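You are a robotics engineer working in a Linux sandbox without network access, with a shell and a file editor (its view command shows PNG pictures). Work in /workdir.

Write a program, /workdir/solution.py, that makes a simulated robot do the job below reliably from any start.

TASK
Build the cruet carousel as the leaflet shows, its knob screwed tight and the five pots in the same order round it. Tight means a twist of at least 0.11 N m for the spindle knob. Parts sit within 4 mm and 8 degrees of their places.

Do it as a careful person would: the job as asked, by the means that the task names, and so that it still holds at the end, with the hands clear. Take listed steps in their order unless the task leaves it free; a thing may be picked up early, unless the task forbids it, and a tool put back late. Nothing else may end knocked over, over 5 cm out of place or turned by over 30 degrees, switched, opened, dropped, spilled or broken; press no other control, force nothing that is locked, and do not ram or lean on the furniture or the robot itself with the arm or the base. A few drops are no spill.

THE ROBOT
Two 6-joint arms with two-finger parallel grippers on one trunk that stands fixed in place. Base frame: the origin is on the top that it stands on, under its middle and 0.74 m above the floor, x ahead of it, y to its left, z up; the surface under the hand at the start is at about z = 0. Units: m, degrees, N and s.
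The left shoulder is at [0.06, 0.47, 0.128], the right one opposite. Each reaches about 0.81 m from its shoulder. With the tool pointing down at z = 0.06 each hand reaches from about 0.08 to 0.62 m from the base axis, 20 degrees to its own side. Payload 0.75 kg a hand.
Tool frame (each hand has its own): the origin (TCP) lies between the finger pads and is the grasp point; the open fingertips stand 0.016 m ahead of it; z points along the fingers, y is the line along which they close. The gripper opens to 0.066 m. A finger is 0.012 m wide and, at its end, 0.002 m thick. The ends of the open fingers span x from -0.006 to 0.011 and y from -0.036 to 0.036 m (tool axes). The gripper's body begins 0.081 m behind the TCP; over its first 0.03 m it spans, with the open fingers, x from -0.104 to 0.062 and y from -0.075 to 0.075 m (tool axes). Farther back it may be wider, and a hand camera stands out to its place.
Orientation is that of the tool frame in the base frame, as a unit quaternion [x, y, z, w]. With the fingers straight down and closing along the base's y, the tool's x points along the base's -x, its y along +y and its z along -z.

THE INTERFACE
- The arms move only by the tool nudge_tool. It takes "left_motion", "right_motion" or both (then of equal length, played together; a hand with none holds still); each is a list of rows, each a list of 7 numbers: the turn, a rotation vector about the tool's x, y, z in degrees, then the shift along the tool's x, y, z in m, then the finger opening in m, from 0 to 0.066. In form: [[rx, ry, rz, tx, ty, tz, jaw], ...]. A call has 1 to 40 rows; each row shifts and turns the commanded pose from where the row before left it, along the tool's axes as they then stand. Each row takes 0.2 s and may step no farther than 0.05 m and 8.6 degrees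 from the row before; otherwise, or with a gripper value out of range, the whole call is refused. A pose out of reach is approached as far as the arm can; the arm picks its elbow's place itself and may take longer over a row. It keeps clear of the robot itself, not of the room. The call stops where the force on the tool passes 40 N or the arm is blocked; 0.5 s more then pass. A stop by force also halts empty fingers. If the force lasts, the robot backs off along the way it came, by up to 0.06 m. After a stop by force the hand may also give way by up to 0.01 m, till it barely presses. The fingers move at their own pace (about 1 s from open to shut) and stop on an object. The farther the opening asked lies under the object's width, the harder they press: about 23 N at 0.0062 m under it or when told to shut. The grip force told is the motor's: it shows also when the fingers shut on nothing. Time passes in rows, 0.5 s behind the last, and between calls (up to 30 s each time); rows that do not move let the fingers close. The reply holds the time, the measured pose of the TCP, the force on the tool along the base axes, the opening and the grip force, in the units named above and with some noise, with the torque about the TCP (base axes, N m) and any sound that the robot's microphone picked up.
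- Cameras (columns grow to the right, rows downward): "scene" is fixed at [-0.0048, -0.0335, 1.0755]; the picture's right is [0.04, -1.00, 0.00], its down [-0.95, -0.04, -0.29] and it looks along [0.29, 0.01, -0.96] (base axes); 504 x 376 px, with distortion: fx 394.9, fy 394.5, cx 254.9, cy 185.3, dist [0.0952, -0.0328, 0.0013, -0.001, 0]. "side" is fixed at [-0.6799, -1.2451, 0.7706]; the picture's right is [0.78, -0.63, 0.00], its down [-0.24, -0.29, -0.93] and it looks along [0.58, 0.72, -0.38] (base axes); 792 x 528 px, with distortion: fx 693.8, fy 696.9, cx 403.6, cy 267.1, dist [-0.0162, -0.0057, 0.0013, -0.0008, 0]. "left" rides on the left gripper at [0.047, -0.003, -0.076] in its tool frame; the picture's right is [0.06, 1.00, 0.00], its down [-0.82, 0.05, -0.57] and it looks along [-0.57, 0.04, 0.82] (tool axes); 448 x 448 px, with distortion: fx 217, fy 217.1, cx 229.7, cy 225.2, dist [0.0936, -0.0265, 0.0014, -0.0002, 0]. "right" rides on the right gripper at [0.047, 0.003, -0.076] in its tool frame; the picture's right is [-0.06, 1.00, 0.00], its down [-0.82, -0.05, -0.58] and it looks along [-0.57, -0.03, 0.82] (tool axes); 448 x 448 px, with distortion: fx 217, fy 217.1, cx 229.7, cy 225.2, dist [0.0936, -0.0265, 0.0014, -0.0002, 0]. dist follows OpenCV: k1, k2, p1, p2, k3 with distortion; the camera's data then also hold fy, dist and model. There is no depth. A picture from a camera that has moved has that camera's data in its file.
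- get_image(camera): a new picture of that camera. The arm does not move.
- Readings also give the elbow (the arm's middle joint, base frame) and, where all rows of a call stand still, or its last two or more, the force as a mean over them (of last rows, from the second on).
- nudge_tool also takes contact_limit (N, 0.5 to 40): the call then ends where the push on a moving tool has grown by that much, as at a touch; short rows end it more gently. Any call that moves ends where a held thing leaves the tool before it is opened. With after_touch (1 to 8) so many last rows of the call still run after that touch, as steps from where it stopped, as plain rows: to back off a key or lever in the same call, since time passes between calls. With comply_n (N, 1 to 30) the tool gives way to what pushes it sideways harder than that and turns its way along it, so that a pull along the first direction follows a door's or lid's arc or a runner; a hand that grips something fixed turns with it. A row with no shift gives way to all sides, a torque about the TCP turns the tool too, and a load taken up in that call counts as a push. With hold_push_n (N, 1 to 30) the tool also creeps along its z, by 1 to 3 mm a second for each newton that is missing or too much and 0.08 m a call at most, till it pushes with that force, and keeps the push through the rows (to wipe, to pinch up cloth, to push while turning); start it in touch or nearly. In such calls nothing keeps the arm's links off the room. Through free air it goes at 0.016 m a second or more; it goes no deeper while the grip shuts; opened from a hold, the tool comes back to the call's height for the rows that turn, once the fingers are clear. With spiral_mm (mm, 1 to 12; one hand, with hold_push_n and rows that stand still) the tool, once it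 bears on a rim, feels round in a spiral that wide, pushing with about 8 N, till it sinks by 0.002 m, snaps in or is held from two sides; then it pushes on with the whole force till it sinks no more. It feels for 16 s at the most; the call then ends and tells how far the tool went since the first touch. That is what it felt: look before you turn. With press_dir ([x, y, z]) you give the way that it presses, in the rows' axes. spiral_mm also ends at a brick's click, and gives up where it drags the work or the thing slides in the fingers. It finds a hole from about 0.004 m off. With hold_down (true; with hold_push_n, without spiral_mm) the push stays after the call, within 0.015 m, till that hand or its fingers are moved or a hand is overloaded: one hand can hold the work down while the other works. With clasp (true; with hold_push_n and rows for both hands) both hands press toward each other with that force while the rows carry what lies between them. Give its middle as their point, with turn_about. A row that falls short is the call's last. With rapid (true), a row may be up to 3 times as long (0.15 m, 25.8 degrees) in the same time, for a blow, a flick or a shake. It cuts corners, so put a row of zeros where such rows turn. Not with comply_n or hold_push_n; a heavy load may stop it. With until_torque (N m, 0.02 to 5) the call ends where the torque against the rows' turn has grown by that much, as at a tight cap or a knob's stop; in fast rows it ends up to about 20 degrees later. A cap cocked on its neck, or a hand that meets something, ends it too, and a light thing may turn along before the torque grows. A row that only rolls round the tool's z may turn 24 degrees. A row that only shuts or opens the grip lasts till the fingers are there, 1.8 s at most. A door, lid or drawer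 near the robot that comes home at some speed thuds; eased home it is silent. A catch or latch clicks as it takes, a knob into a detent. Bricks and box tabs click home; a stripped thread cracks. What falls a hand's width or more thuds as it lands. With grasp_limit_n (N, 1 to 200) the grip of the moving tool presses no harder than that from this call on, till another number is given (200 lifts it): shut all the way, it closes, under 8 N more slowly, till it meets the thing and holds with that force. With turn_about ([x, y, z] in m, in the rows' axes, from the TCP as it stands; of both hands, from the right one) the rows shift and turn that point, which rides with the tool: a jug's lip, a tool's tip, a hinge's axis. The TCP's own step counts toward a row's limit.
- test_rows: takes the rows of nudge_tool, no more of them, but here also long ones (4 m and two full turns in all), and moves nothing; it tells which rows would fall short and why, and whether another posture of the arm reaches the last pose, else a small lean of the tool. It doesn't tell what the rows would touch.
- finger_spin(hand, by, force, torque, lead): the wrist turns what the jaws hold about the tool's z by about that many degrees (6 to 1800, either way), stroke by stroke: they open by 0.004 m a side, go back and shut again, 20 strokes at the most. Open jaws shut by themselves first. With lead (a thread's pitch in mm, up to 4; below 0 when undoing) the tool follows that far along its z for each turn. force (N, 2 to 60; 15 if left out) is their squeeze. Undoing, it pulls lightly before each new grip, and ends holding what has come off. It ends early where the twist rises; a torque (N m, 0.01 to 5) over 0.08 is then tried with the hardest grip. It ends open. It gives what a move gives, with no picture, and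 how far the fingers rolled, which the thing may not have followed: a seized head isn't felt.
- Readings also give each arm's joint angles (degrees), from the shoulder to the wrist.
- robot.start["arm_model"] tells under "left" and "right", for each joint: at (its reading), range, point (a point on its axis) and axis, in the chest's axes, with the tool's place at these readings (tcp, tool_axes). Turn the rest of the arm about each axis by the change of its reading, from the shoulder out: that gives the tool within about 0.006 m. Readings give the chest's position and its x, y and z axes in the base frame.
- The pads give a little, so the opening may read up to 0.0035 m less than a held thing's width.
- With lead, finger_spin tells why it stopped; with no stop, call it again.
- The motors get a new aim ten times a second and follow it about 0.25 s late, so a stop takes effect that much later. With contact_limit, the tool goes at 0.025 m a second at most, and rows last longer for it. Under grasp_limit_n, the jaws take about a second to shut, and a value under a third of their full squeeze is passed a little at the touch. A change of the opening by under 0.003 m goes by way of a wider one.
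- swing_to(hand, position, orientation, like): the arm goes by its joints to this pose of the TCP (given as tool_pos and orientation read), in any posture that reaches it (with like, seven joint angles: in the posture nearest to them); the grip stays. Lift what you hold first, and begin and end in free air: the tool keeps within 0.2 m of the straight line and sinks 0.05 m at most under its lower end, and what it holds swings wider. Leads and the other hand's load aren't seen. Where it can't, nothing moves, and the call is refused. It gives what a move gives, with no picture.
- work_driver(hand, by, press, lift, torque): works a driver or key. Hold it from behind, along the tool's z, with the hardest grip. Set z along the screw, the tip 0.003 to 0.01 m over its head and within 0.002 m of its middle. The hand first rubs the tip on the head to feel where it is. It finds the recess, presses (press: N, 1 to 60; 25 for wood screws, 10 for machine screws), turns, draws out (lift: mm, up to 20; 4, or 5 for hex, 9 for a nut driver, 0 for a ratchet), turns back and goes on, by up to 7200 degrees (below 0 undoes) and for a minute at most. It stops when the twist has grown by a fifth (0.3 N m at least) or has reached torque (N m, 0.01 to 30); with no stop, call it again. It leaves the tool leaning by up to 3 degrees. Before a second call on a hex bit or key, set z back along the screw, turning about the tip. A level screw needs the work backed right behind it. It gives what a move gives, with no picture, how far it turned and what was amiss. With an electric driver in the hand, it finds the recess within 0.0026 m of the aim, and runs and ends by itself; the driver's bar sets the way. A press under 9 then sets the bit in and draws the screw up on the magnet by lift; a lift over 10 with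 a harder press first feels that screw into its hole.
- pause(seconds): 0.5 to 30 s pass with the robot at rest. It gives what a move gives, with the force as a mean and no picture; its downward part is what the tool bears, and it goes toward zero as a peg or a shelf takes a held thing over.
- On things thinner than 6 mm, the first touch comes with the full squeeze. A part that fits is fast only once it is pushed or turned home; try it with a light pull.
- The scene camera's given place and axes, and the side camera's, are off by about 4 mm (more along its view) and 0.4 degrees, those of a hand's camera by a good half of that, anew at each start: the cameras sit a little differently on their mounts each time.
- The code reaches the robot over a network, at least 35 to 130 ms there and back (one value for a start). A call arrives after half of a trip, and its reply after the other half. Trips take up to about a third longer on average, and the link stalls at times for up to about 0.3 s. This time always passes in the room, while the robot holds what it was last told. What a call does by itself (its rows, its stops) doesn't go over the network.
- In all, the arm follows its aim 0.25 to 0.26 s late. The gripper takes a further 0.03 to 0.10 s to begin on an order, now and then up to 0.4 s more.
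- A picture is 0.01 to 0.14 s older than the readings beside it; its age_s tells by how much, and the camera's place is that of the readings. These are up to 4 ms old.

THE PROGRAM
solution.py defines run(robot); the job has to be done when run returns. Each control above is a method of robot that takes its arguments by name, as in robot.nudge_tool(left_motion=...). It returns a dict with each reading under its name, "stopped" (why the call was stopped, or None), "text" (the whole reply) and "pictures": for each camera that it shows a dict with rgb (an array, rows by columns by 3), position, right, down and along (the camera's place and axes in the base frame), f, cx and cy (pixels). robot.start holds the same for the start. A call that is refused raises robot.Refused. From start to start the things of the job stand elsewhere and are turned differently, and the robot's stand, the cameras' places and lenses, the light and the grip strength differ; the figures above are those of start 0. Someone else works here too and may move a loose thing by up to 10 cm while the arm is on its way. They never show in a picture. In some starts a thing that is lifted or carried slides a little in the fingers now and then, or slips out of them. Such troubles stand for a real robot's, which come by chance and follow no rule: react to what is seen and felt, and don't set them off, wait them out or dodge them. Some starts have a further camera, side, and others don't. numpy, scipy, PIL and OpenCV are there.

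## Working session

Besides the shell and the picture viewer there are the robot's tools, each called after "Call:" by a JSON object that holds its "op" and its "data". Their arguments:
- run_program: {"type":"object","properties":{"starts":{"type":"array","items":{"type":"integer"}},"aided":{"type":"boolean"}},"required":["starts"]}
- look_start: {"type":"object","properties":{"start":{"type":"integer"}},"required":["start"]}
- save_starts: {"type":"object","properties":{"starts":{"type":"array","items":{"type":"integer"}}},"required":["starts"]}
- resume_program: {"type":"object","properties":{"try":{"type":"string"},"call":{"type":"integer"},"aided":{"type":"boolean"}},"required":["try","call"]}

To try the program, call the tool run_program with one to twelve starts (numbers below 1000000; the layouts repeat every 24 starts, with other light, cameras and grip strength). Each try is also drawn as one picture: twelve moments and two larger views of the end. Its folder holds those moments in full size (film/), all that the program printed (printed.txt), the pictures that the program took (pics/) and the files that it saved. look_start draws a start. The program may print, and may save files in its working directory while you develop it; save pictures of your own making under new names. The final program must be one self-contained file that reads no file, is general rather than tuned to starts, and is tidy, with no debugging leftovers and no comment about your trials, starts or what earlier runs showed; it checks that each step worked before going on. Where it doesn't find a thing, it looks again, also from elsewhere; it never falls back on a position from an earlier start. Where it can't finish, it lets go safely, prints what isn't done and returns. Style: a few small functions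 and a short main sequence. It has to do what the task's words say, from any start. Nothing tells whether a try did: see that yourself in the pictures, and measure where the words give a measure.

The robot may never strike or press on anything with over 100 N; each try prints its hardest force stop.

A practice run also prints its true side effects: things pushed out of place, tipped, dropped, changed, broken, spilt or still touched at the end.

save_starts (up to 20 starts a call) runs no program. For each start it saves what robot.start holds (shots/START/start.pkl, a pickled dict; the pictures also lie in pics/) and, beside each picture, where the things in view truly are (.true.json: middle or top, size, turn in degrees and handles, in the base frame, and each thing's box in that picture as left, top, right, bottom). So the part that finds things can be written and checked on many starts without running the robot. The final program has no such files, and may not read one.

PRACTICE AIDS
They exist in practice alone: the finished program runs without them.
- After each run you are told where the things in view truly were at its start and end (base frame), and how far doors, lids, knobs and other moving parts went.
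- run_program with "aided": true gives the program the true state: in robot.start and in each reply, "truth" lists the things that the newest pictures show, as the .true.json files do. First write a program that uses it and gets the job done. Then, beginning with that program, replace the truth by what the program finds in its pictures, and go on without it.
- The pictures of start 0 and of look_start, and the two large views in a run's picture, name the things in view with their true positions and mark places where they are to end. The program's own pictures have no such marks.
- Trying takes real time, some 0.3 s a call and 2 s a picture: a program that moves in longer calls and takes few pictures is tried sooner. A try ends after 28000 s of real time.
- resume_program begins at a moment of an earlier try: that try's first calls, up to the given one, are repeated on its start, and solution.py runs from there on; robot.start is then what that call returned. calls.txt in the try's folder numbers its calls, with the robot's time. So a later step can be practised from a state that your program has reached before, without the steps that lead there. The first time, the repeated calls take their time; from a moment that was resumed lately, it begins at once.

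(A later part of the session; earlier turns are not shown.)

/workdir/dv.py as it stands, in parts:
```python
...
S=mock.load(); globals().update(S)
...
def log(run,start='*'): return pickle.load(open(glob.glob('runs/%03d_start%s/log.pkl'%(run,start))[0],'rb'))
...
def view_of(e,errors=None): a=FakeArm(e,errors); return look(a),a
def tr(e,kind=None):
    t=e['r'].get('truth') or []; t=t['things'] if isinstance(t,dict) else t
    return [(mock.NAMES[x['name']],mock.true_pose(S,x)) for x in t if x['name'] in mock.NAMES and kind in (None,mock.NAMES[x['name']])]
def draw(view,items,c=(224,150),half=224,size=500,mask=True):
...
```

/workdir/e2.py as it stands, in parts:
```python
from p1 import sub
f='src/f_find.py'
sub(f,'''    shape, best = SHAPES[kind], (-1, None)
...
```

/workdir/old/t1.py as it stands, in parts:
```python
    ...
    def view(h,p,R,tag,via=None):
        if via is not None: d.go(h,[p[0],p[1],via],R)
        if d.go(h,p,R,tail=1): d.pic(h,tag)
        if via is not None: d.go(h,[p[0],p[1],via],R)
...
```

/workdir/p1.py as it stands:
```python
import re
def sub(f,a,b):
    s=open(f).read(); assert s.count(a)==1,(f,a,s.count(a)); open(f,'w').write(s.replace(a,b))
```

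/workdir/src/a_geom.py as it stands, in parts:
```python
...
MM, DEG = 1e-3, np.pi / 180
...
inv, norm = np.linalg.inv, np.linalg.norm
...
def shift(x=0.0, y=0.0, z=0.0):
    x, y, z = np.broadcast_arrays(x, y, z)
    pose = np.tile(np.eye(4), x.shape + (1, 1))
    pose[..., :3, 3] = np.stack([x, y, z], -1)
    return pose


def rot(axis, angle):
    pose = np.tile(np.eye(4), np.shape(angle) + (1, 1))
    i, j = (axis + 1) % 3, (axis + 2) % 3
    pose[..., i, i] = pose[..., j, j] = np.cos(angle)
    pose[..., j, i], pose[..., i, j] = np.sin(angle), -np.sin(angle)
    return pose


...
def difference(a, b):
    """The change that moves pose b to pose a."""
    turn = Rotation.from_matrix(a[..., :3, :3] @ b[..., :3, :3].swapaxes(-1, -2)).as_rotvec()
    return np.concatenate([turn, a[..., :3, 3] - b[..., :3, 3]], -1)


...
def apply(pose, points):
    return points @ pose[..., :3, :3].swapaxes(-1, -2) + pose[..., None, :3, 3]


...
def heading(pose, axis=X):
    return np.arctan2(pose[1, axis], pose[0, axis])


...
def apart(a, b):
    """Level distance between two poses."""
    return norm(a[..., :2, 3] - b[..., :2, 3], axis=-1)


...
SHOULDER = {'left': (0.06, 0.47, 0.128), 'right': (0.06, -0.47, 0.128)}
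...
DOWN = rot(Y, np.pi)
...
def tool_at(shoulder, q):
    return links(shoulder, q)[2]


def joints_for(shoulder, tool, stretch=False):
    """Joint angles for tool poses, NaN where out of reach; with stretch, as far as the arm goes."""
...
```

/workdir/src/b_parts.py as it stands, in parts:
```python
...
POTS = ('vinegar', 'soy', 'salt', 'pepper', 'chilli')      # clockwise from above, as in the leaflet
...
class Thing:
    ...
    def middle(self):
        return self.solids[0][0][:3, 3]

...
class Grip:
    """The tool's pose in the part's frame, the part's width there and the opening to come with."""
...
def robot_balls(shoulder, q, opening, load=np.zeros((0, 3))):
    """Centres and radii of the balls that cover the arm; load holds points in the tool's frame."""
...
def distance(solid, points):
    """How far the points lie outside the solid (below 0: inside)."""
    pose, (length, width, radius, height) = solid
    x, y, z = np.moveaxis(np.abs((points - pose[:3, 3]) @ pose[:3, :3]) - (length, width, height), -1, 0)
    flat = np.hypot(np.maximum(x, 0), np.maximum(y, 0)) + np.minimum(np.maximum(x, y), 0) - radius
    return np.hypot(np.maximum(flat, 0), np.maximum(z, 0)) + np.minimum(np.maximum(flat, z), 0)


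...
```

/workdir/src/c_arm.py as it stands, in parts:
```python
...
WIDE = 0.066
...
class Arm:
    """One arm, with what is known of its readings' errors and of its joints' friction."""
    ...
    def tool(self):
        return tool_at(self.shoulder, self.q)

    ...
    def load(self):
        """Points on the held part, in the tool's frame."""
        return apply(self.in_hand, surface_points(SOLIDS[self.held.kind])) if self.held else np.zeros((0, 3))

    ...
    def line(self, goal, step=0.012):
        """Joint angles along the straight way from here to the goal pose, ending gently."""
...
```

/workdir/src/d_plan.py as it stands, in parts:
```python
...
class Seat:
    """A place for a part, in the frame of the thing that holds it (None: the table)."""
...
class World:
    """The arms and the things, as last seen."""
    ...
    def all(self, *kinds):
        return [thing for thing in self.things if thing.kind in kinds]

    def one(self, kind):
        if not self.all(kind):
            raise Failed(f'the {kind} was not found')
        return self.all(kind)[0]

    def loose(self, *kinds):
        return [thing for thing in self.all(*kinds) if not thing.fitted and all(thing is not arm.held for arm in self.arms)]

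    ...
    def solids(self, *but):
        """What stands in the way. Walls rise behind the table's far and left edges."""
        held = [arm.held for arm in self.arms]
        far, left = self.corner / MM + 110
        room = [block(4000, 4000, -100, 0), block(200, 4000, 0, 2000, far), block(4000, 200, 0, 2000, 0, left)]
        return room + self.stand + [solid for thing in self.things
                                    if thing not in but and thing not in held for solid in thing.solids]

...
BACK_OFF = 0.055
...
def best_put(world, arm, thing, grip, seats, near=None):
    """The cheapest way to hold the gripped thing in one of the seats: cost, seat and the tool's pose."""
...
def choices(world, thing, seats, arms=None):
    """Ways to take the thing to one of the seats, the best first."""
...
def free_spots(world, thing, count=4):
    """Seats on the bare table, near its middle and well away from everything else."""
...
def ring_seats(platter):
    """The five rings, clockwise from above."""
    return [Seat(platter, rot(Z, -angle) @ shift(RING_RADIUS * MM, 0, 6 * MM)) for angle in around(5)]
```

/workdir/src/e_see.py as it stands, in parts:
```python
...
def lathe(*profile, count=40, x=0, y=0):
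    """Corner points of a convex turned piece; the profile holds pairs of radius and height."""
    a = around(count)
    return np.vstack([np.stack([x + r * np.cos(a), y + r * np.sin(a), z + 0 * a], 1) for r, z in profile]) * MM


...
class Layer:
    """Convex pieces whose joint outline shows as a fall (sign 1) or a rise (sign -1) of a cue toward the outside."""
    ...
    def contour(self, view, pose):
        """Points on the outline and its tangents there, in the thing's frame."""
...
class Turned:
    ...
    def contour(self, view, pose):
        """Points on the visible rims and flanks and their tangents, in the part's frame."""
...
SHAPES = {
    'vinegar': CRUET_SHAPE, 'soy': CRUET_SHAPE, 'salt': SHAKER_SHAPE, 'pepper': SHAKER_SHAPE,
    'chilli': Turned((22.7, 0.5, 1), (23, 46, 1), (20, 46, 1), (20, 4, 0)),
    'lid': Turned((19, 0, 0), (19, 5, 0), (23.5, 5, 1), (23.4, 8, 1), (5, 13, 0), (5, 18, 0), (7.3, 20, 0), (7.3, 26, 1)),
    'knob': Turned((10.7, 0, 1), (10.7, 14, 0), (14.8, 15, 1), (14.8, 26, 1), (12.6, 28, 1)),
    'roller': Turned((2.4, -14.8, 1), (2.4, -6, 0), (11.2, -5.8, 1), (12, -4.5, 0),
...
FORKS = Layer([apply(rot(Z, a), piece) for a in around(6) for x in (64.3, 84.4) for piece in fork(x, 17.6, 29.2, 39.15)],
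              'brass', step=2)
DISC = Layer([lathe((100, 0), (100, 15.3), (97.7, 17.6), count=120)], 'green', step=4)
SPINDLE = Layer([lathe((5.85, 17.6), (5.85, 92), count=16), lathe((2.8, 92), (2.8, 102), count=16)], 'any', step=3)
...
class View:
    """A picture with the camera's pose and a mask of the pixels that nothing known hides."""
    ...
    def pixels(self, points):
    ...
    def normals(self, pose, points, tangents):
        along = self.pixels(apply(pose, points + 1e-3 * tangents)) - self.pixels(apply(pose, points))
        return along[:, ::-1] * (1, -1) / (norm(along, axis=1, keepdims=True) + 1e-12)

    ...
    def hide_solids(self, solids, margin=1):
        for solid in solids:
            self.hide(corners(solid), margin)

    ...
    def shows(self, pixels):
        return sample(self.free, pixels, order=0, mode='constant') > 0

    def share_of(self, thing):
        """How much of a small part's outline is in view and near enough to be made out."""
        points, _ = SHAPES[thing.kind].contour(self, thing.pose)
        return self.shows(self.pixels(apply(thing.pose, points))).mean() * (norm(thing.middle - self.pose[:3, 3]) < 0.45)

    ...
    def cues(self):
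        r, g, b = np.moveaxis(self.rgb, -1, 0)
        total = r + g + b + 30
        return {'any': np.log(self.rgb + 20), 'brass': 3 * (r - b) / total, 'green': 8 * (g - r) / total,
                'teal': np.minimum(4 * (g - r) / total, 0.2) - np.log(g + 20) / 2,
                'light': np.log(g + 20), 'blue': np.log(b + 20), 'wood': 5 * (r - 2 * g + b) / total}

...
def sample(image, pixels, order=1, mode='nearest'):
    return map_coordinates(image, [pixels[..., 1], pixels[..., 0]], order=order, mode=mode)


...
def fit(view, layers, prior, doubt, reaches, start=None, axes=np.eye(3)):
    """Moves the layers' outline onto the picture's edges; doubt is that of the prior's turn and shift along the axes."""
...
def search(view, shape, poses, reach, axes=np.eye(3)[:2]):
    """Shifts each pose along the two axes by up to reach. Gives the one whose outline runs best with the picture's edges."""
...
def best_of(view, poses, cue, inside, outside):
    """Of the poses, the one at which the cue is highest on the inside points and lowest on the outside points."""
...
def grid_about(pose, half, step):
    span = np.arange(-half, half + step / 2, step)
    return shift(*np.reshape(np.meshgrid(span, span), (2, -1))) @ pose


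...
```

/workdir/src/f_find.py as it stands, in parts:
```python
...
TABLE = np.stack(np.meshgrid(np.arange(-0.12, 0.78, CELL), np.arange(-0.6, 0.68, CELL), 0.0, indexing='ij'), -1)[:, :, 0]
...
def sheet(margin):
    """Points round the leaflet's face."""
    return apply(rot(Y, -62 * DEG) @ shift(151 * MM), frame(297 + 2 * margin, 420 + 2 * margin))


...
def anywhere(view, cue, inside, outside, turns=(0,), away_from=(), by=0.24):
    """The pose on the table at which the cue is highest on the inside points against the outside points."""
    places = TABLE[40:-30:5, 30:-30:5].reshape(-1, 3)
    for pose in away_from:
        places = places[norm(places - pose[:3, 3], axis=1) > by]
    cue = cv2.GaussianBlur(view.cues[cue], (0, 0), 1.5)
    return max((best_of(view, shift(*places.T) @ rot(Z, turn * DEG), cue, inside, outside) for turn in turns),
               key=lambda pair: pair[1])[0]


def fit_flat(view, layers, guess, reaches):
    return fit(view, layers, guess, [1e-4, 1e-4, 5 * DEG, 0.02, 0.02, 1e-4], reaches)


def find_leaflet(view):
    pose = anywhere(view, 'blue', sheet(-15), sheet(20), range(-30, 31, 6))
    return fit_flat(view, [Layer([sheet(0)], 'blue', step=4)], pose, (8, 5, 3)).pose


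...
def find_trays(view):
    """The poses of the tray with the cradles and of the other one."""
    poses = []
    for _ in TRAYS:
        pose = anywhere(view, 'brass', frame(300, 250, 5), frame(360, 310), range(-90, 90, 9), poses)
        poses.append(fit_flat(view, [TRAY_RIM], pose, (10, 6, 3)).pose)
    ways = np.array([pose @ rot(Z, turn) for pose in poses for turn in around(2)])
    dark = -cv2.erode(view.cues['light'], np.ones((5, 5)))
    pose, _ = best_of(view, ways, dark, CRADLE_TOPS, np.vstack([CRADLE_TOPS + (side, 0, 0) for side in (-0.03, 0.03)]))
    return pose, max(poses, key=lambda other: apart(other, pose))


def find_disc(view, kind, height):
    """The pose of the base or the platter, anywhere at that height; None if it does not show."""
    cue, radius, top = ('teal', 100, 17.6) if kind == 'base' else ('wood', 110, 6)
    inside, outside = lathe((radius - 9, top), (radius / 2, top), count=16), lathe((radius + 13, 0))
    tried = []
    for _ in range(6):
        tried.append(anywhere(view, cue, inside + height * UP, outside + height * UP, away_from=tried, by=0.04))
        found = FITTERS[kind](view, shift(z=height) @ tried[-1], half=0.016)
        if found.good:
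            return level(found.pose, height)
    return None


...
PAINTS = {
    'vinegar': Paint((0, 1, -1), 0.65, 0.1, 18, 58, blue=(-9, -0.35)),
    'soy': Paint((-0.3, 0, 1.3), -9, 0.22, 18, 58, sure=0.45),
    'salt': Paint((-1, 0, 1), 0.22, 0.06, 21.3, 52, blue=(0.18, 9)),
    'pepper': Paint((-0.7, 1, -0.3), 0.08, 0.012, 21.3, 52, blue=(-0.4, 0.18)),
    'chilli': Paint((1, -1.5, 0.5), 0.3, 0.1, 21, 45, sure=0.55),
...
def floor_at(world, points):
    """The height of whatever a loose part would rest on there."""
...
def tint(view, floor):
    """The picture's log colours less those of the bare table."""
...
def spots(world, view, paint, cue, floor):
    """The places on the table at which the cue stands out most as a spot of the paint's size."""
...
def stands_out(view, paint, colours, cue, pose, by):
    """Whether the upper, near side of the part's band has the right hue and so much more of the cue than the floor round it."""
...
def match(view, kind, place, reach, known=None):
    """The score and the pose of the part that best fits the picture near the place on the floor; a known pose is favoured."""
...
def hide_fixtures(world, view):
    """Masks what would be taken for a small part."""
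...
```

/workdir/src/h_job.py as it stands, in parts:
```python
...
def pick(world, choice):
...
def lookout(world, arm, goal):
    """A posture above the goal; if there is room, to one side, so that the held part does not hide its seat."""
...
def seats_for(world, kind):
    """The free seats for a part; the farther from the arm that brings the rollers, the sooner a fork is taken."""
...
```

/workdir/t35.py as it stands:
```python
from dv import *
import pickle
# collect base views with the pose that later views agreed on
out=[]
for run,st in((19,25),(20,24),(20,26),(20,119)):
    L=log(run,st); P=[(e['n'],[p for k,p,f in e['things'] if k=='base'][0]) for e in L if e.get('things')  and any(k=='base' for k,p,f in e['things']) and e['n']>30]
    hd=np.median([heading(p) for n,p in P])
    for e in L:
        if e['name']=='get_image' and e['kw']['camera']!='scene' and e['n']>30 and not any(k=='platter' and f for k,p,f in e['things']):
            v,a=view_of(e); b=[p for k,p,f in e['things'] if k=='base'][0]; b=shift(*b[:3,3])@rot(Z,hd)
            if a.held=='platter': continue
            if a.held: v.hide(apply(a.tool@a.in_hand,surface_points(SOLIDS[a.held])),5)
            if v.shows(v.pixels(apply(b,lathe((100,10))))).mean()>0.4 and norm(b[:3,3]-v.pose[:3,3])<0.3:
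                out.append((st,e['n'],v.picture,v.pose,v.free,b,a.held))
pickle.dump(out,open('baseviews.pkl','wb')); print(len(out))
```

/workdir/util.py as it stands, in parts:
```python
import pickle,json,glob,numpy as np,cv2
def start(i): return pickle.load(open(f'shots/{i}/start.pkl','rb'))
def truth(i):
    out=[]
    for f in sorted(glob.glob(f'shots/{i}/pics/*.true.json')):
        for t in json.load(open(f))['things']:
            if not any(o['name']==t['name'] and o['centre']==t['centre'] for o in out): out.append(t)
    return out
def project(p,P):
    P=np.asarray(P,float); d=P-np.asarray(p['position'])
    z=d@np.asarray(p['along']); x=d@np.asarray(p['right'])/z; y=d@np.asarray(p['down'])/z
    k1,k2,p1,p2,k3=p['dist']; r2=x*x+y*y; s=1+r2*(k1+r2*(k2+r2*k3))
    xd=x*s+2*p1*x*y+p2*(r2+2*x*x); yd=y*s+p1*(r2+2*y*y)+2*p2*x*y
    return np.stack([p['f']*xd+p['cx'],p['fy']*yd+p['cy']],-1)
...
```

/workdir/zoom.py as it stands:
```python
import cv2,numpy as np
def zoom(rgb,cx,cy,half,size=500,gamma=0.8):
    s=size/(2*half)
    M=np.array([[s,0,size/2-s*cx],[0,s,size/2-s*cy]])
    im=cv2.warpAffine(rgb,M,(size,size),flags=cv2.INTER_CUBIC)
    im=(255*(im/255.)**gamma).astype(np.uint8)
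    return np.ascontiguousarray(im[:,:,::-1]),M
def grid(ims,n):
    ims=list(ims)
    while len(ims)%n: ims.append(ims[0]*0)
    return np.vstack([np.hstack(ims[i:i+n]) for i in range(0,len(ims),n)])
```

```bash
cd /workdir && cat > e3.py <<'E'
from p1 import sub
f='src/f_find.py'
sub(f,"    cue = cv2.GaussianBlur(view.cues[cue], (0, 0), 1.5)\n","    cue = cv2.GaussianBlur(cue, (0, 0), 1.5)\n")
sub(f,"""    pose = anywhere(view, 'blue', sheet(-15), sheet(20), range(-30, 31, 6))
    return fit_flat(view, [Layer([sheet(0)], 'blue', step=4)], pose, (8, 5, 3)).pose
""","""    table = np.median(sample(view.cues['light'], view.pixels(TABLE[60:-60:9, 60:-60:9])))
    poses = [anywhere(view, cue, sheet(-12), sheet(18), range(-30, 31, 6))
             for cue in (np.clip(view.cues['light'] - table, -0.05, 0.25), view.cues['blue'])]
    return max((fit_flat(view, [Layer([sheet(0)], 'blue', step=4)], pose, (8, 5, 3)) for pose in poses),
               key=lambda found: found.support).pose
""")
sub(f,"anywhere(view, 'brass', frame","anywhere(view, view.cues['brass'], frame")
sub(f,"anywhere(view, cue, inside + height","anywhere(view, view.cues[cue], inside + height")
E
python e3.py; cat > t36.py <<'E'
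from dv import *
B=pickle.load(open('baseviews.pkl','rb')); rng=np.random.default_rng(0)
def fit_base2(view, guess, tilt=0.5 * DEG, height=2 * MM, half=0.012):
    unturned, doubt = ([tilt, tilt, turn, 0.05, 0.05, height] for turn in (1e-3, 1))
    pose, _ = best_of(view, grid_about(guess, half, 0.004), view.cues['green'], lathe((92, 17.6)), lathe((108, 4)))
    pose = fit(view, [DISC], guess, unturned, (12, 8, 5, 3), pose).pose
    _,pose=search(view,FORKS,pose@rot(Z,np.arange(-30,30,0.75)*DEG),0.002)
    return fit(view, [DISC, FORKS, SPINDLE], guess, doubt, (3, 2, 2), pose)
for f in (fit_base,fit_base2):
  rng=np.random.default_rng(0); t=time.time(); out=[]; sup=[]
  for st,n,pic,pose,free,b,held in B:
    v=View(pic,pose); v.free=free
    r=f(v,shift(*rng.normal(size=2)*0.003)@b@rot(Z,rng.normal()*3*DEG),1*DEG,3*MM,0.016)
    d=difference(r.pose,b); sup.append(r.support)
    if abs(d[2])>1*DEG or r.support<0.6: out.append('%d:%d %.1f %.2f'%(st,n,d[2]/DEG,r.support))
  print(f.__name__,out,np.mean(sup),time.time()-t)
E
python t36.py
```

```text
fit_base ['24:181 7.1 0.53'] 0.7798539677176871 11.748849868774414
fit_base2 ['24:181 0.5 0.56'] 0.7816271622487111 75.00368523597717
```

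```bash
cd /workdir && sed -i 's/mean()>0.4 and/mean()>0.12 and/' t35.py && python t35.py && cat > t36.py <<'E'
from dv import *
B=pickle.load(open('baseviews.pkl','rb')); rng=np.random.default_rng(0)
def best_turn(view, layer, pose, turns):
    points, tangents = layer.contour(view, pose)
    def score(turned):
        pixels = view.pixels(apply(turned, points))
        return np.sum((sample(view.grain, pixels) * view.shows(pixels) * (view.normals(turned, points, tangents) @ (1, -1j)) ** 2).real)
    return max(pose @ rot(Z, turns), key=score)
def fit_base2(view, guess, tilt=0.5 * DEG, height=2 * MM, half=0.012):
    unturned, doubt = ([tilt, tilt, turn, 0.05, 0.05, height] for turn in (1e-3, 1))
    pose, _ = best_of(view, grid_about(guess, half, 0.004), view.cues['green'], lathe((92, 17.6)), lathe((108, 4)))
    pose = fit(view, [DISC], guess, unturned, (12, 8, 5), pose).pose
    posts = np.vstack([lathe((r, z), count=6) for r in (64.3, 84.4) for z in (24, 30)])
    pose, _ = best_of(view, pose @ rot(Z, np.arange(-30, 30, 1.5) * DEG), view.cues['brass'], posts, apply(rot(Z, 0.4), posts))
    pose = best_turn(view, FORKS, pose, np.arange(-8,8.1,0.5)*DEG)
    pose = fit(view, [DISC, FORKS], guess, doubt, (6, 4, 3), pose).pose
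    return fit(view, [DISC, FORKS, SPINDLE], guess, doubt, (3, 2, 2), pose)
def fit_base3(view, guess, tilt=0.5 * DEG, height=2 * MM, half=0.012):
    unturned, doubt = ([tilt, tilt, turn, 0.05, 0.05, height] for turn in (1e-3, 1))
    pose, _ = best_of(view, grid_about(guess, half, 0.004), view.cues['green'], lathe((92, 17.6)), lathe((108, 4)))
    pose = fit(view, [DISC], guess, unturned, (12, 8, 5), pose).pose
    posts = np.vstack([lathe((r, z), count=6) for r in (64.3, 84.4) for z in (24, 30)])
    turns = np.arange(-30, 30, 1.0) * DEG
    brass = view.cues['brass']+0.5*view.cues['light']
    pose, _ = best_of(view, pose @ rot(Z, turns), cv2.GaussianBlur(brass,(0,0),2), np.vstack([apply(rot(Z,a*DEG),posts) for a in(-3.5,0,3.5)]), np.vstack([apply(rot(Z,a*DEG),posts) for a in(-10,10)]))
    pose = fit(view, [DISC, FORKS], guess, doubt, (8, 6, 4, 3), pose).pose
    return fit(view, [DISC, FORKS, SPINDLE], guess, doubt, (3, 2, 2), pose)
for f in (fit_base,fit_base2,fit_base3):
  rng=np.random.default_rng(0); t=time.time(); out=[]; sup=[]
  for st,n,pic,pose,free,b,held in B:
    v=View(pic,pose); v.free=free
    r=f(v,shift(*rng.normal(size=2)*0.003)@b@rot(Z,rng.normal()*3*DEG),1*DEG,3*MM,0.016)
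    d=difference(r.pose,b); sup.append(r.support)
    if abs(d[2])>1*DEG or r.support<0.6: out.append('%d:%d %.1f %.2f'%(st,n,d[2]/DEG,r.support))
  print(f.__name__,out,np.mean(sup),time.time()-t)
E
python t36.py
```

```text
80
fit_base ['25:76 -0.9 0.18', '25:92 -26.6 0.28', '25:94 -18.7 0.40', '25:163 -12.2 0.37', '25:252 -1.3 0.41', '25:256 26.5 0.32', '25:260 -34.8 0.32', '25:264 22.8 0.30', '25:268 22.8 0.30', '25:272 28.7 0.23', '25:276 21.7 0.31', '25:280 26.7 0.24', '25:284 27.5 0.22', '24:80 4.3 0.58', '24:139 -0.9 0.20', '24:181 -0.3 0.60', '26:49 14.2 0.17', '26:71 6.3 0.49', '119:127 7.6 0.53'] 0.6924563145813349 23.031999826431274
fit_base2 ['25:76 -0.9 0.18', '25:92 -16.2 0.34', '25:94 -24.2 0.56', '25:163 -12.8 0.39', '25:252 -15.9 0.29', '25:256 36.1 0.31', '25:260 -27.2 0.27', '25:264 33.8 0.24', '25:268 33.9 0.24', '25:272 28.7 0.23', '25:276 32.4 0.22', '25:280 26.8 0.22', '25:284 27.4 0.23', '24:139 -0.5 0.19', '24:181 -0.3 0.60', '26:49 14.1 0.18'] 0.7170951354497674 31.88776469230652
fit_base3 ['25:76 21.1 0.17', '25:92 -13.5 0.44', '25:94 -18.7 0.40', '25:163 -12.2 0.37', '25:252 -1.3 0.41', '25:256 -22.4 0.25', '25:260 -18.5 0.22', '25:264 -22.1 0.24', '25:268 -22.3 0.23', '25:272 -19.2 0.23', '25:276 -23.0 0.20', '25:280 -22.4 0.24', '25:284 -19.7 0.26', '24:139 -1.4 0.21', '26:49 -13.4 0.12'] 0.7159364007478495 25.651049852371216
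```

```bash
cd /workdir && python ev.py 400 224 20:24:193,205,258,284,293,297,330,334; python - <<'E'
from dv import *
for e in log(20,24):
    if e['name']=='get_image' and e['n']>184:
        print(e['n'],[(k,(p[:3,3]/MM).round().tolist(),round(heading(p)/DEG)) for k,p in tr(e) if k in('platter',)],[round(heading(p)/DEG) for k,p,f in e['things'] if k=='platter'],end=' ')
E
```

```text
186 [('platter', [361.0, -325.0, 5.0], 0)] [0] 188 [('platter', [361.0, -325.0, 5.0], 0)] [0] 193 [('platter', [291.0, -39.0, 123.0], 27)] [0] 201 [('platter', [290.0, -38.0, 44.0], 30)] [-33] 203 [('platter', [290.0, -38.0, 44.0], 30)] [-42] 205 [('platter', [290.0, -38.0, 44.0], 30)] [-42] 210 [('platter', [290.0, -38.0, 44.0], 30)] [-42] 240 [('platter', [289.0, -39.0, 44.0], 28)] [-42] 243 [('platter', [289.0, -39.0, 44.0], 28)] [-44] 245 [('platter', [289.0, -39.0, 44.0], 28)] [-44] 250 [('platter', [289.0, -39.0, 44.0], 28)] [-44] 258 [('platter', [289.0, -39.0, 44.0], 28)] [-44] 261 [('platter', [289.0, -39.0, 44.0], 28)] [-44] 263 [('platter', [289.0, -39.0, 44.0], 28)] [-44] 268 [('platter', [288.0, -39.0, 44.0], 28)] [-44] 274 [('platter', [289.0, -39.0, 44.0], 28)] [-44] 277 [('platter', [289.0, -39.0, 44.0], 28)] [-44] 279 [('platter', [289.0, -39.0, 44.0], 28)] [-44] 284 [('platter', [289.0, -39.0, 44.0], 28)] [-44] 293 [('platter', [289.0, -39.0, 44.0], 28)] [-45] 295 [('platter', [289.0, -39.0, 44.0], 28)] [-45] 297 [('platter', [289.0, -39.0, 44.0], 28)] [-45] 300 [('platter', [289.0, -39.0, 44.0], 28)] [-44] 302 [('platter', [289.0, -39.0, 44.0], 28)] [-44] 307 [('platter', [289.0, -39.0, 44.0], 28)] [-44] 314 [('platter', [289.0, -39.0, 44.0], 27)] [-45] 316 [('platter', [289.0, -39.0, 44.0], 27)] [-45] 318 [('platter', [289.0, -39.0, 44.0], 27)] [-45] 323 [('platter',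 [289.0, -39.0, 44.0], 27)] [-45] 330 [('platter', [289.0, -39.0, 44.0], 28)] [-45] 332 [('platter', [289.0, -39.0, 44.0], 28)] [-45] 334 [('platter', [289.0, -39.0, 44.0], 28)] [-45] 
```

View /workdir/v/c.png

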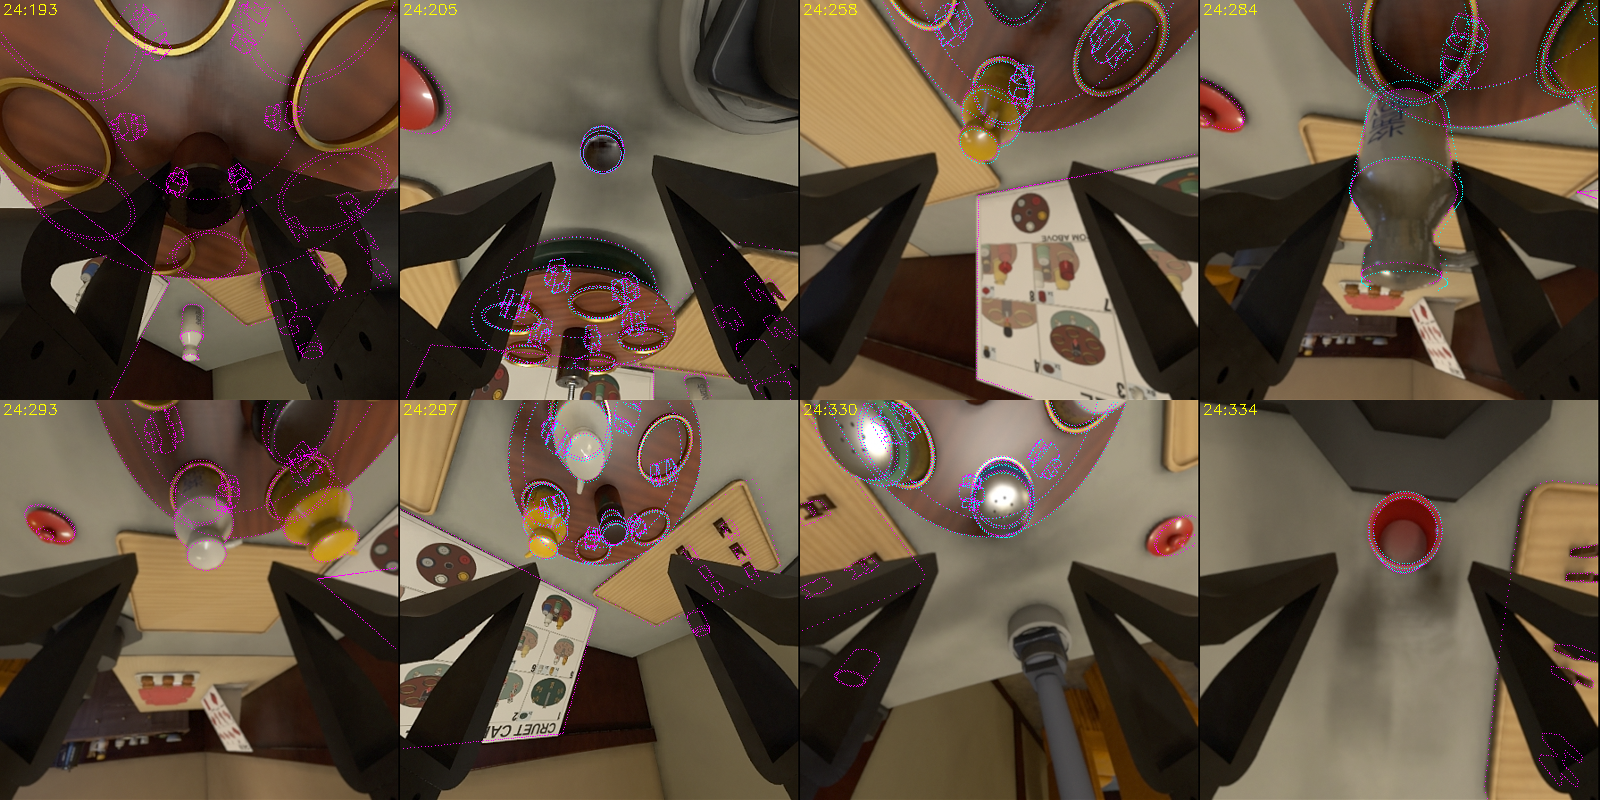

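```bash
cd /workdir && cat > wa.py <<'E'
from dv import *
import mock
S['note']=lambda *a:None
def world_at(run,st,n):
    L=log(run,st); e=[e for e in L if e['n']==n][0]
    ck=sorted(glob.glob('runs/%03d_start%s/ckpt_*.pkl'%(run,st)),key=lambda f:abs(int(f.split('ckpt_')[1].split('_')[0])-n))[0]
    c=pickle.load(open(ck,'rb'))
    w=World.__new__(World); w.robot=None; w.chance=np.random.default_rng(0); w.corner=c['corner']; w.arms=[]
    w.things=[Thing(k,p,Seat(None,p) if f else None) for k,p,f in e['things']]
    for side,state in zip(SHOULDER,c['arms']):
        a=Arm.__new__(Arm); a.robot,a.side=None,side; vars(a).update(state); s=e['arms'][side]
        a.read,a.errors,a.width,a.in_hand,a.aim=s['read'],s['errors'],s['width'],s['in_hand'],s['aim']; a.held=None
        if s['held']: a.held=min(w.all(s['held']),key=lambda t:norm(t.pose[:3,3]-a.tool[:3,3])); a.jaw=0
        w.arms.append(a)
    return w
def nearest(w,arm,q,opening=None):
    c,r=robot_balls(arm.shoulder,q[None],arm.width if opening is None else opening,arm.load)
    out=[]
    names=['table','far','left']+['stand%d'%i for i in range(len(w.stand))]+[t.kind for t in w.things if all(t is not a.held for a in w.arms) for s in t.solids]
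    for nm,s in zip(names,w.solids()):
        d=distance(s,c[0])-r; out.append((round(d.min()/MM,1),nm,int(d.argmin())))
    return sorted(out)[:3],round((c[0,:,Z]-r).min()/MM)
E
cat > t37.py <<'E'
from wa import *
for run,st,n in((20,24,338),(20,26,100)):
    w=world_at(run,st,n); arm=w.arms[0]; print(arm.q/DEG,arm.held.kind,nearest(w,arm,arm.q))
    lift=arm.line(shift(z=0.03)@arm.tool); print('lift',lift[-1]/DEG,nearest(w,arm,lift[-1]))
    for h in(0.03,0.06,0.1,0.15):
        q=joints_for(arm.shoulder,shift(z=h)@tool_at(arm.shoulder,lift[-1]),stretch=True); print(h,q/DEG,nearest(w,arm,q) if not np.isnan(q).any() else '')
    seats=seats_for(w,arm.held.kind) if st==26 else [Seat(None,s.pose) for s in ring_seats(w.one('platter')) if all(apart(s.pose,t.pose)>0.02 for t in w.all(*POTS))]
    for seat in seats:
      cost,seat,goal=best_put(w,arm,arm.held,Grip(inv(arm.in_hand),arm.width+2*MM,WIDE,0,0),[seat])
      if np.isfinite(cost): q=lookout(w,arm,goal); print('goal',cost,q/DEG,nearest(w,arm,q))
E
python t37.py
```

```text
[-87.93  -2.69 140.25  -0.72  72.69  -1.01] chilli ([(np.float64(0.1), 'table', 94), (np.float64(16.5), 'stand3', 100), (np.float64(52.5), 'stand4', 100)], 0)
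lift [-87.93  -7.62 137.98  -0.69  79.9   -1.1 ] ([(np.float64(18.4), 'stand3', 100), (np.float64(30.1), 'table', 94), (np.float64(30.7), 'left', 3)], 30)
0.03 [-87.93 -11.75 135.09  -0.68  86.92  -1.18] ([(np.float64(9.8), 'left', 3), (np.float64(41.7), 'stand3', 100), (np.float64(52.5), 'stand4', 100)], 60)
0.06 [-87.93 -15.06 131.64  -0.68  93.67  -1.26] ([(np.float64(-6.8), 'left', 3), (np.float64(52.5), 'stand4', 100), (np.float64(70.2), 'stand3', 100)], 90)
0.1 [-87.93 -18.27 126.25  -0.7  102.27  -1.37] ([(np.float64(-22.6), 'left', 3), (np.float64(52.5), 'stand4', 100), (np.float64(92.6), 'stand5', 101)], 130)
0.15 [-87.93 -20.51 118.35  -0.74 112.41  -1.5 ] ([(np.float64(-33.5), 'left', 3), (np.float64(54.7), 'stand4', 100), (np.float64(126.9), 'stand5', 101)], 180)
goal 0.9661555234405247 [-43.6   45.18  45.57 -29.96  91.38 -86.13] ([(np.float64(28.0), 'platter', 97), (np.float64(40.2), 'roller', 100), (np.float64(44.5), 'base', 100)], 84)
[-80.5   -4.65 141.05   0.3   53.54   1.68] roller ([(np.float64(-1.0), 'table', 94), (np.float64(43.7), 'roller tray', 26), (np.float64(46.8), 'roller tray', 23)], -1)
lift [-80.5   -9.53 138.61   0.28  60.85   1.72] ([(np.float64(28.9), 'left', 3), (np.float64(29.0), 'table', 94), (np.float64(57.1), 'roller tray', 17)], 29)
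0.03 [-80.5  -13.55 135.57   0.26  67.92   1.76] ([(np.float64(8.9), 'left', 3), (np.float64(59.0), 'table', 94), (np.float64(73.9), 'roller tray', 11)], 59)
0.06 [-80.5  -16.75 131.98   0.25  74.7    1.79] ([(np.float64(-6.7), 'left', 3), (np.float64(86.1), 'stand4', 0), (np.float64(89.0), 'table', 94)], 89)
0.1 [-80.5  -19.78 126.43   0.24  83.29   1.83] ([(np.float64(-21.4), 'left', 3), (np.float64(83.3), 'stand4', 0), (np.float64(128.6), 'roller', 11)], 129)
0.15 [-80.5  -21.79 118.34   0.24  93.39   1.87] ([(np.float64(-30.9), 'left', 3), (np.float64(81.2), 'stand4', 0), (np.float64(171.1), 'stand2', 89)], 179)
goal 10.805842247588856 [-59.54  46.54  47.94  -8.27  69.49 151.06] ([(np.float64(19.9), 'base', 32), (np.float64(19.9), 'base', 94), (np.float64(41.5), 'base', 94)], 59)
goal 6.215398555692069 [ -56.78   20.95   91.06   -6.27   59.7  -143.9 ] ([(np.float64(25.4), 'base', 94), (np.float64(41.2), 'base', 94), (np.float64(58.7), 'table', 94)], 59)
goal 15.970436398752277 [ -69.76   44.75   51.27   11.09   69.54 -160.9 ] ([(np.float64(8.1), 'base', 56), (np.float64(25.7), 'base', 13), (np.float64(41.5), 'base', 94)], 59)
```

```bash
cd /workdir && python ev.py 400 224 20:119:107,115,117,133,136,139,141,178
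```

```text
(no output)
```

View /workdir/v/c.png

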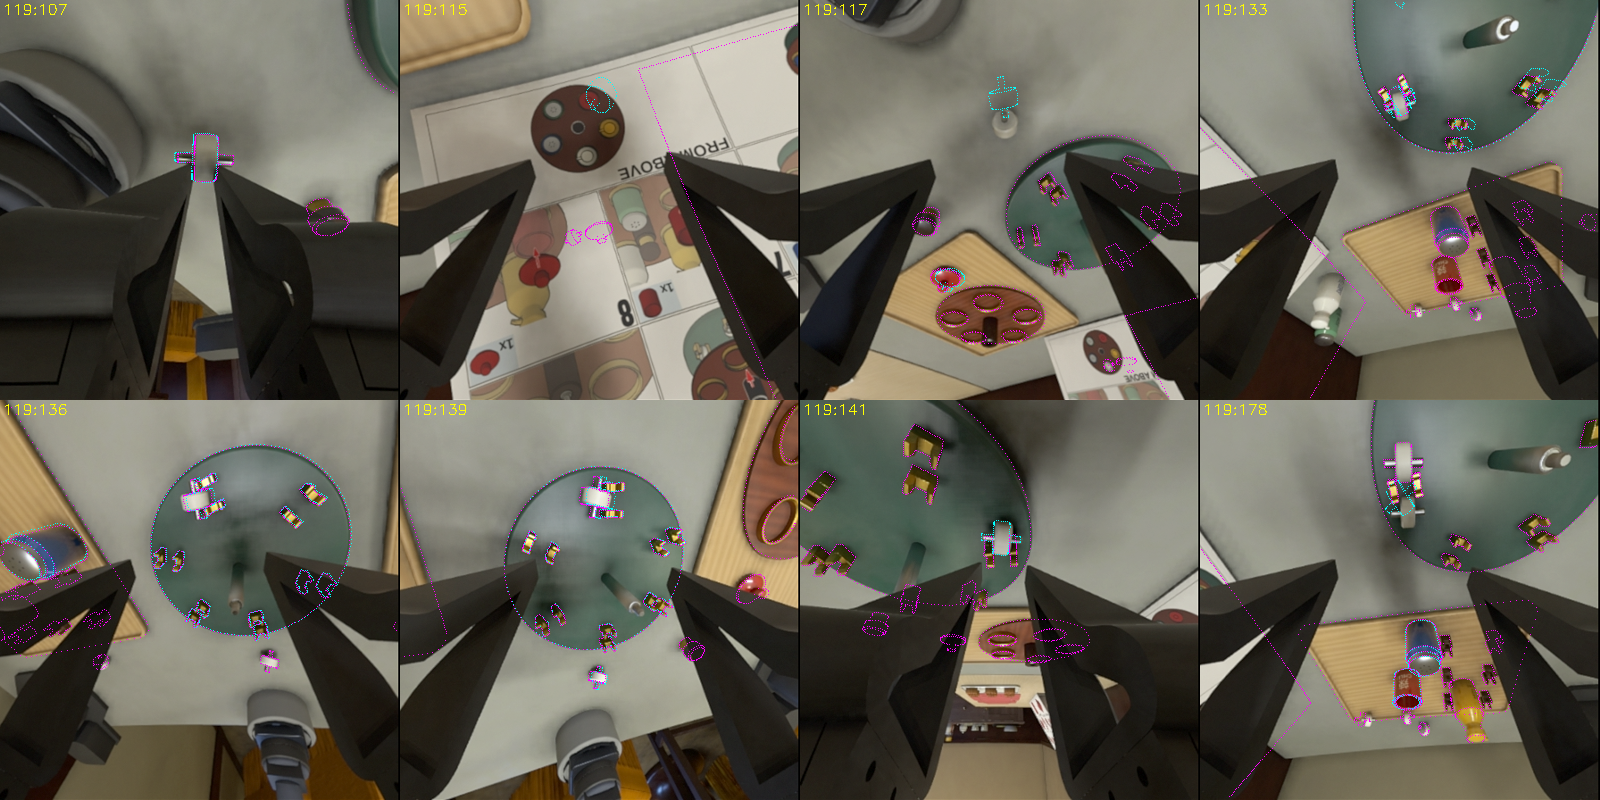

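```bash
cd /workdir && cat > t38.py <<'E'
from wa import *
w=world_at(20,119,141); arm=w.arms[0]
r=min(w.loose('roller'),key=lambda t:apart(t.pose,arm.tool)); print(arm.q/DEG,(inv(arm.tool)@r.pose)[:3,3]/MM, arm.aim/DEG,arm.read/DEG)
L=log(20,119)
for e in L:
    if e['n'] in(140,): print(e['r']['text'][:900]); print(len(e['kw']['left_motion']))
w=world_at(20,119,140); arm=w.arms[0]; r=min(w.loose('roller'),key=lambda t:apart(t.pose,w.one('base').pose))
for c in choices(w,r,free_spots(w,r)[:3])[:3]: print(c.cost,c.arm.side,joints_for(c.arm.shoulder,c.pick)/DEG,joints_for(c.arm.shoulder,c.pick@shift(z=-BACK_OFF),True)/DEG)
E
python t38.py
```

```text
[-49.24  25.06  82.06 -17.88  57.67  52.75] [ 0.77 -1.92 73.54] [-49.73  24.19  81.68 -15.66  58.21  51.36] [-49.79  24.71  82.29 -15.4   58.43  51.8 ]
t: 463.2
left_tool_pos: [0.3604, 0.0445, 0.1001]
left_orientation: [0.727, 0.664, -0.12, 0.129]
left_ft_force: [-10.7, 10.6, -2.4]
left_torque: [-0.11, -0.22, 0.03]
left_grip_width: 0.0223
left_grasp_force: 0.0
left_joint angles: [49.8, 24.8, 0.0, 82.3, 15.4, 58.4, -51.8]
left_elbow: [0.1747, 0.331, 0.3757]
right_tool_pos: [0.3158, -0.4773, 0.4213]
right_orientation: [0.043, 0.981, -0.011, 0.187]
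right_ft_force: [2.3, -0.4, 0.5]
right_torque: [0.01, -0.02, 0.04]
right_grip_width: 0.0664
right_grasp_force: 0.1
right_joint angles: [0.0, -22.2, 0.0, 75.6, -2.2, 105.1, 4.0]
right_elbow: [0.0023, -0.4706, 0.4288]
left joints allow a turn about the tool's z of: [120.0, -220.0]
chest position: [-0.0, 0.0, 0.1281]
chest axes: [[1.0, 0.0, 0.0], [0.0, 1.0, 0.0], [0.0, 0.0, 1.0]]
13
7.283788079040809 left [-51.38  31.33  81.49 -18.8   51.28  52.86] [-49.68  24.95  81.94 -17.97  57.4   52.42]
11.565887386369052 right [ 59.05  49.38  45.72  -0.78  84.59 153.41] [ 59.12  49.32  35.33  -0.78  95.04 153.34]
```

```bash
cd /workdir && cat > t39.py <<'E'
from wa import *
ims=[]
for spec in sys.argv[2:]:
  run,st,ns=spec.split(':'); L=log(int(run),st)
  for n in map(int,ns.split(',')):
    w=world_at(int(run),st,n); e=[e for e in L if e['n']==n][0]; v,a=view_of(e); kind=sys.argv[1]
    v.hide_solids([s for t in w.all(*PAINTS) if t.fitted for s in t.solids]); hide_fixtures(w,v)
    floor=floor_at(w,TABLE); col=tint(v,floor); paint=PAINTS[kind]; cue=np.maximum(col@np.float32(paint.weights),paint.least); it=[]
    for t in w.loose(kind):
        if v.share_of(t)>0.3:
            sc,p=match(v,kind,np.r_[t.middle[:2],floor_at(w,t.middle)],0.014,t.pose); print(n,'known',t.middle/MM,'share %.2f score %.2f'%(v.share_of(t),sc),stands_out(v,paint,col,cue,p,0.4),stands_out(v,paint,col,cue,p,-2)); it.append(([SHAPES[kind]],p,(255,255,0)))
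    for pl in spots(w,v,paint,cue,floor):
        sc,p=match(v,kind,pl,0.012 if kind=='roller' else 0.03); print(n,'spot',pl/MM,'%.2f'%sc,stands_out(v,paint,col,cue,p,0.4)); it.append(([SHAPES[kind]],p,(255,0,255)))
    ims.append(draw(v,it,(224,224),224,500))
cv2.imwrite('v/c.png',grid(ims,min(3,len(ims))))
E
python t39.py roller 20:119:117,141,170
```

```text
117 known [109.09  -0.59  17.71] share 1.00 score 0.30 False True
117 spot [ 231.   -228.      5.03] 0.32 False
117 spot [ 183. -186.    0.] 0.21 True
141 spot [ 360.   -141.      5.03] 0.13 False
170 spot [354.   15.   17.6] 0.45 True
170 spot [339.  -18.   17.6] 0.17 True
170 spot [411.  12.   0.] 0.36 False
```

View /workdir/v/c.png

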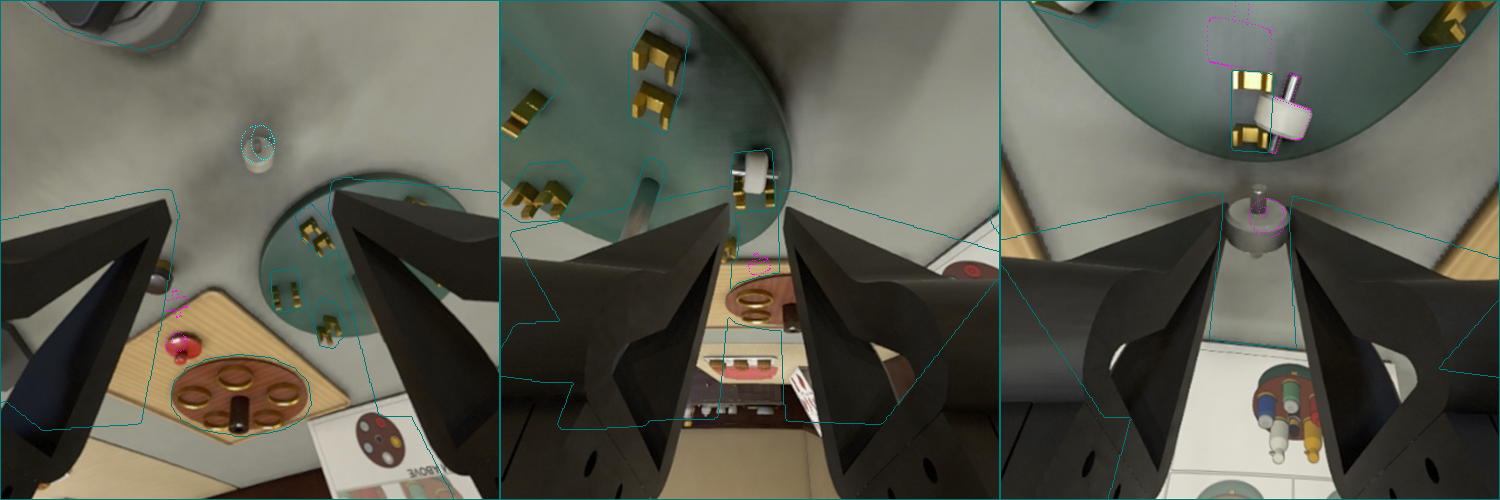

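```bash
cd /workdir && cat > t40.py <<'E'
from dv import *
from util import truth
sh=np.array(SHOULDER['right'])
for r in np.arange(0.55,0.6,0.005):
    print(round(r,3),[joints_for(sh,shift(sh[0]+r,sh[1],z)@DOWN)[2].round(2)/DEG for z in (0.116,0.135,0.147)],end=' ')
print()
for i in range(24):
    b=[t['centre'] for t in truth(i) if 'base' in t['name']]
    if b: print(i,b[0][:2],[round(norm(np.array(b[0][:2])-s[:2]),3) for s in SHOULDER.values()],end='; ')
E
python t40.py | sed 's/np.float64//g'
```

```text
0.55 [(44.11775022507339), (39.5340878640268), (36.09634109324186)] 0.555 [(40.680003454288446), (35.52338329811104), (31.51267873219528)] 0.56 [(37.24225668350351), (30.939720937064457), (nan)] 0.565 [(32.65859432245692), (nan), (nan)] 0.57 [(nan), (nan), (nan)] 0.575 [(nan), (nan), (nan)] 0.58 [(nan), (nan), (nan)] 0.585 [(nan), (nan), (nan)] 0.59 [(nan), (nan), (nan)] 0.595 [(nan), (nan), (nan)] 
0 [0.29, -0.037] [(0.557), (0.49)]; 1 [0.304, -0.045] [(0.57), (0.49)]; 2 [0.3, -0.051] [(0.574), (0.483)]; 3 [0.365, 0.047] [(0.521), (0.6)]; 4 [0.367, 0.069] [(0.505), (0.62)]; 5 [0.318, -0.013] [(0.548), (0.525)]; 6 [0.288, -0.025] [(0.545), (0.5)]; 7 [0.393, 0.051] [(0.535), (0.618)]; 8 [0.198, 0.007] [(0.483), (0.497)]; 9 [0.238, 0.033] [(0.472), (0.534)]; 10 [0.308, 0.01] [(0.523), (0.54)]; 11 [0.329, 0.019] [(0.525), (0.558)]; 12 [0.354, 0.038] [(0.523), (0.587)]; 13 [0.35, 0.015] [(0.54), (0.565)]; 14 [0.308, 0.01] [(0.523), (0.54)]; 15 [0.343, 0.029] [(0.524), (0.574)]; 16 [0.356, 0.004] [(0.552), (0.559)]; 17 [0.337, -0.015] [(0.559), (0.533)]; 18 [0.23, 0.024] [(0.477), (0.522)]; 19 [0.353, 0.052] [(0.51), (0.599)]; 20 [0.227, 0.005] [(0.494), (0.504)]; 21 [0.282, 0.066] [(0.461), (0.58)]; 22 [0.305, -0.061] [(0.585), (0.477)]; 23 [0.283, -0.005] [(0.525), (0.516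)]; 
```

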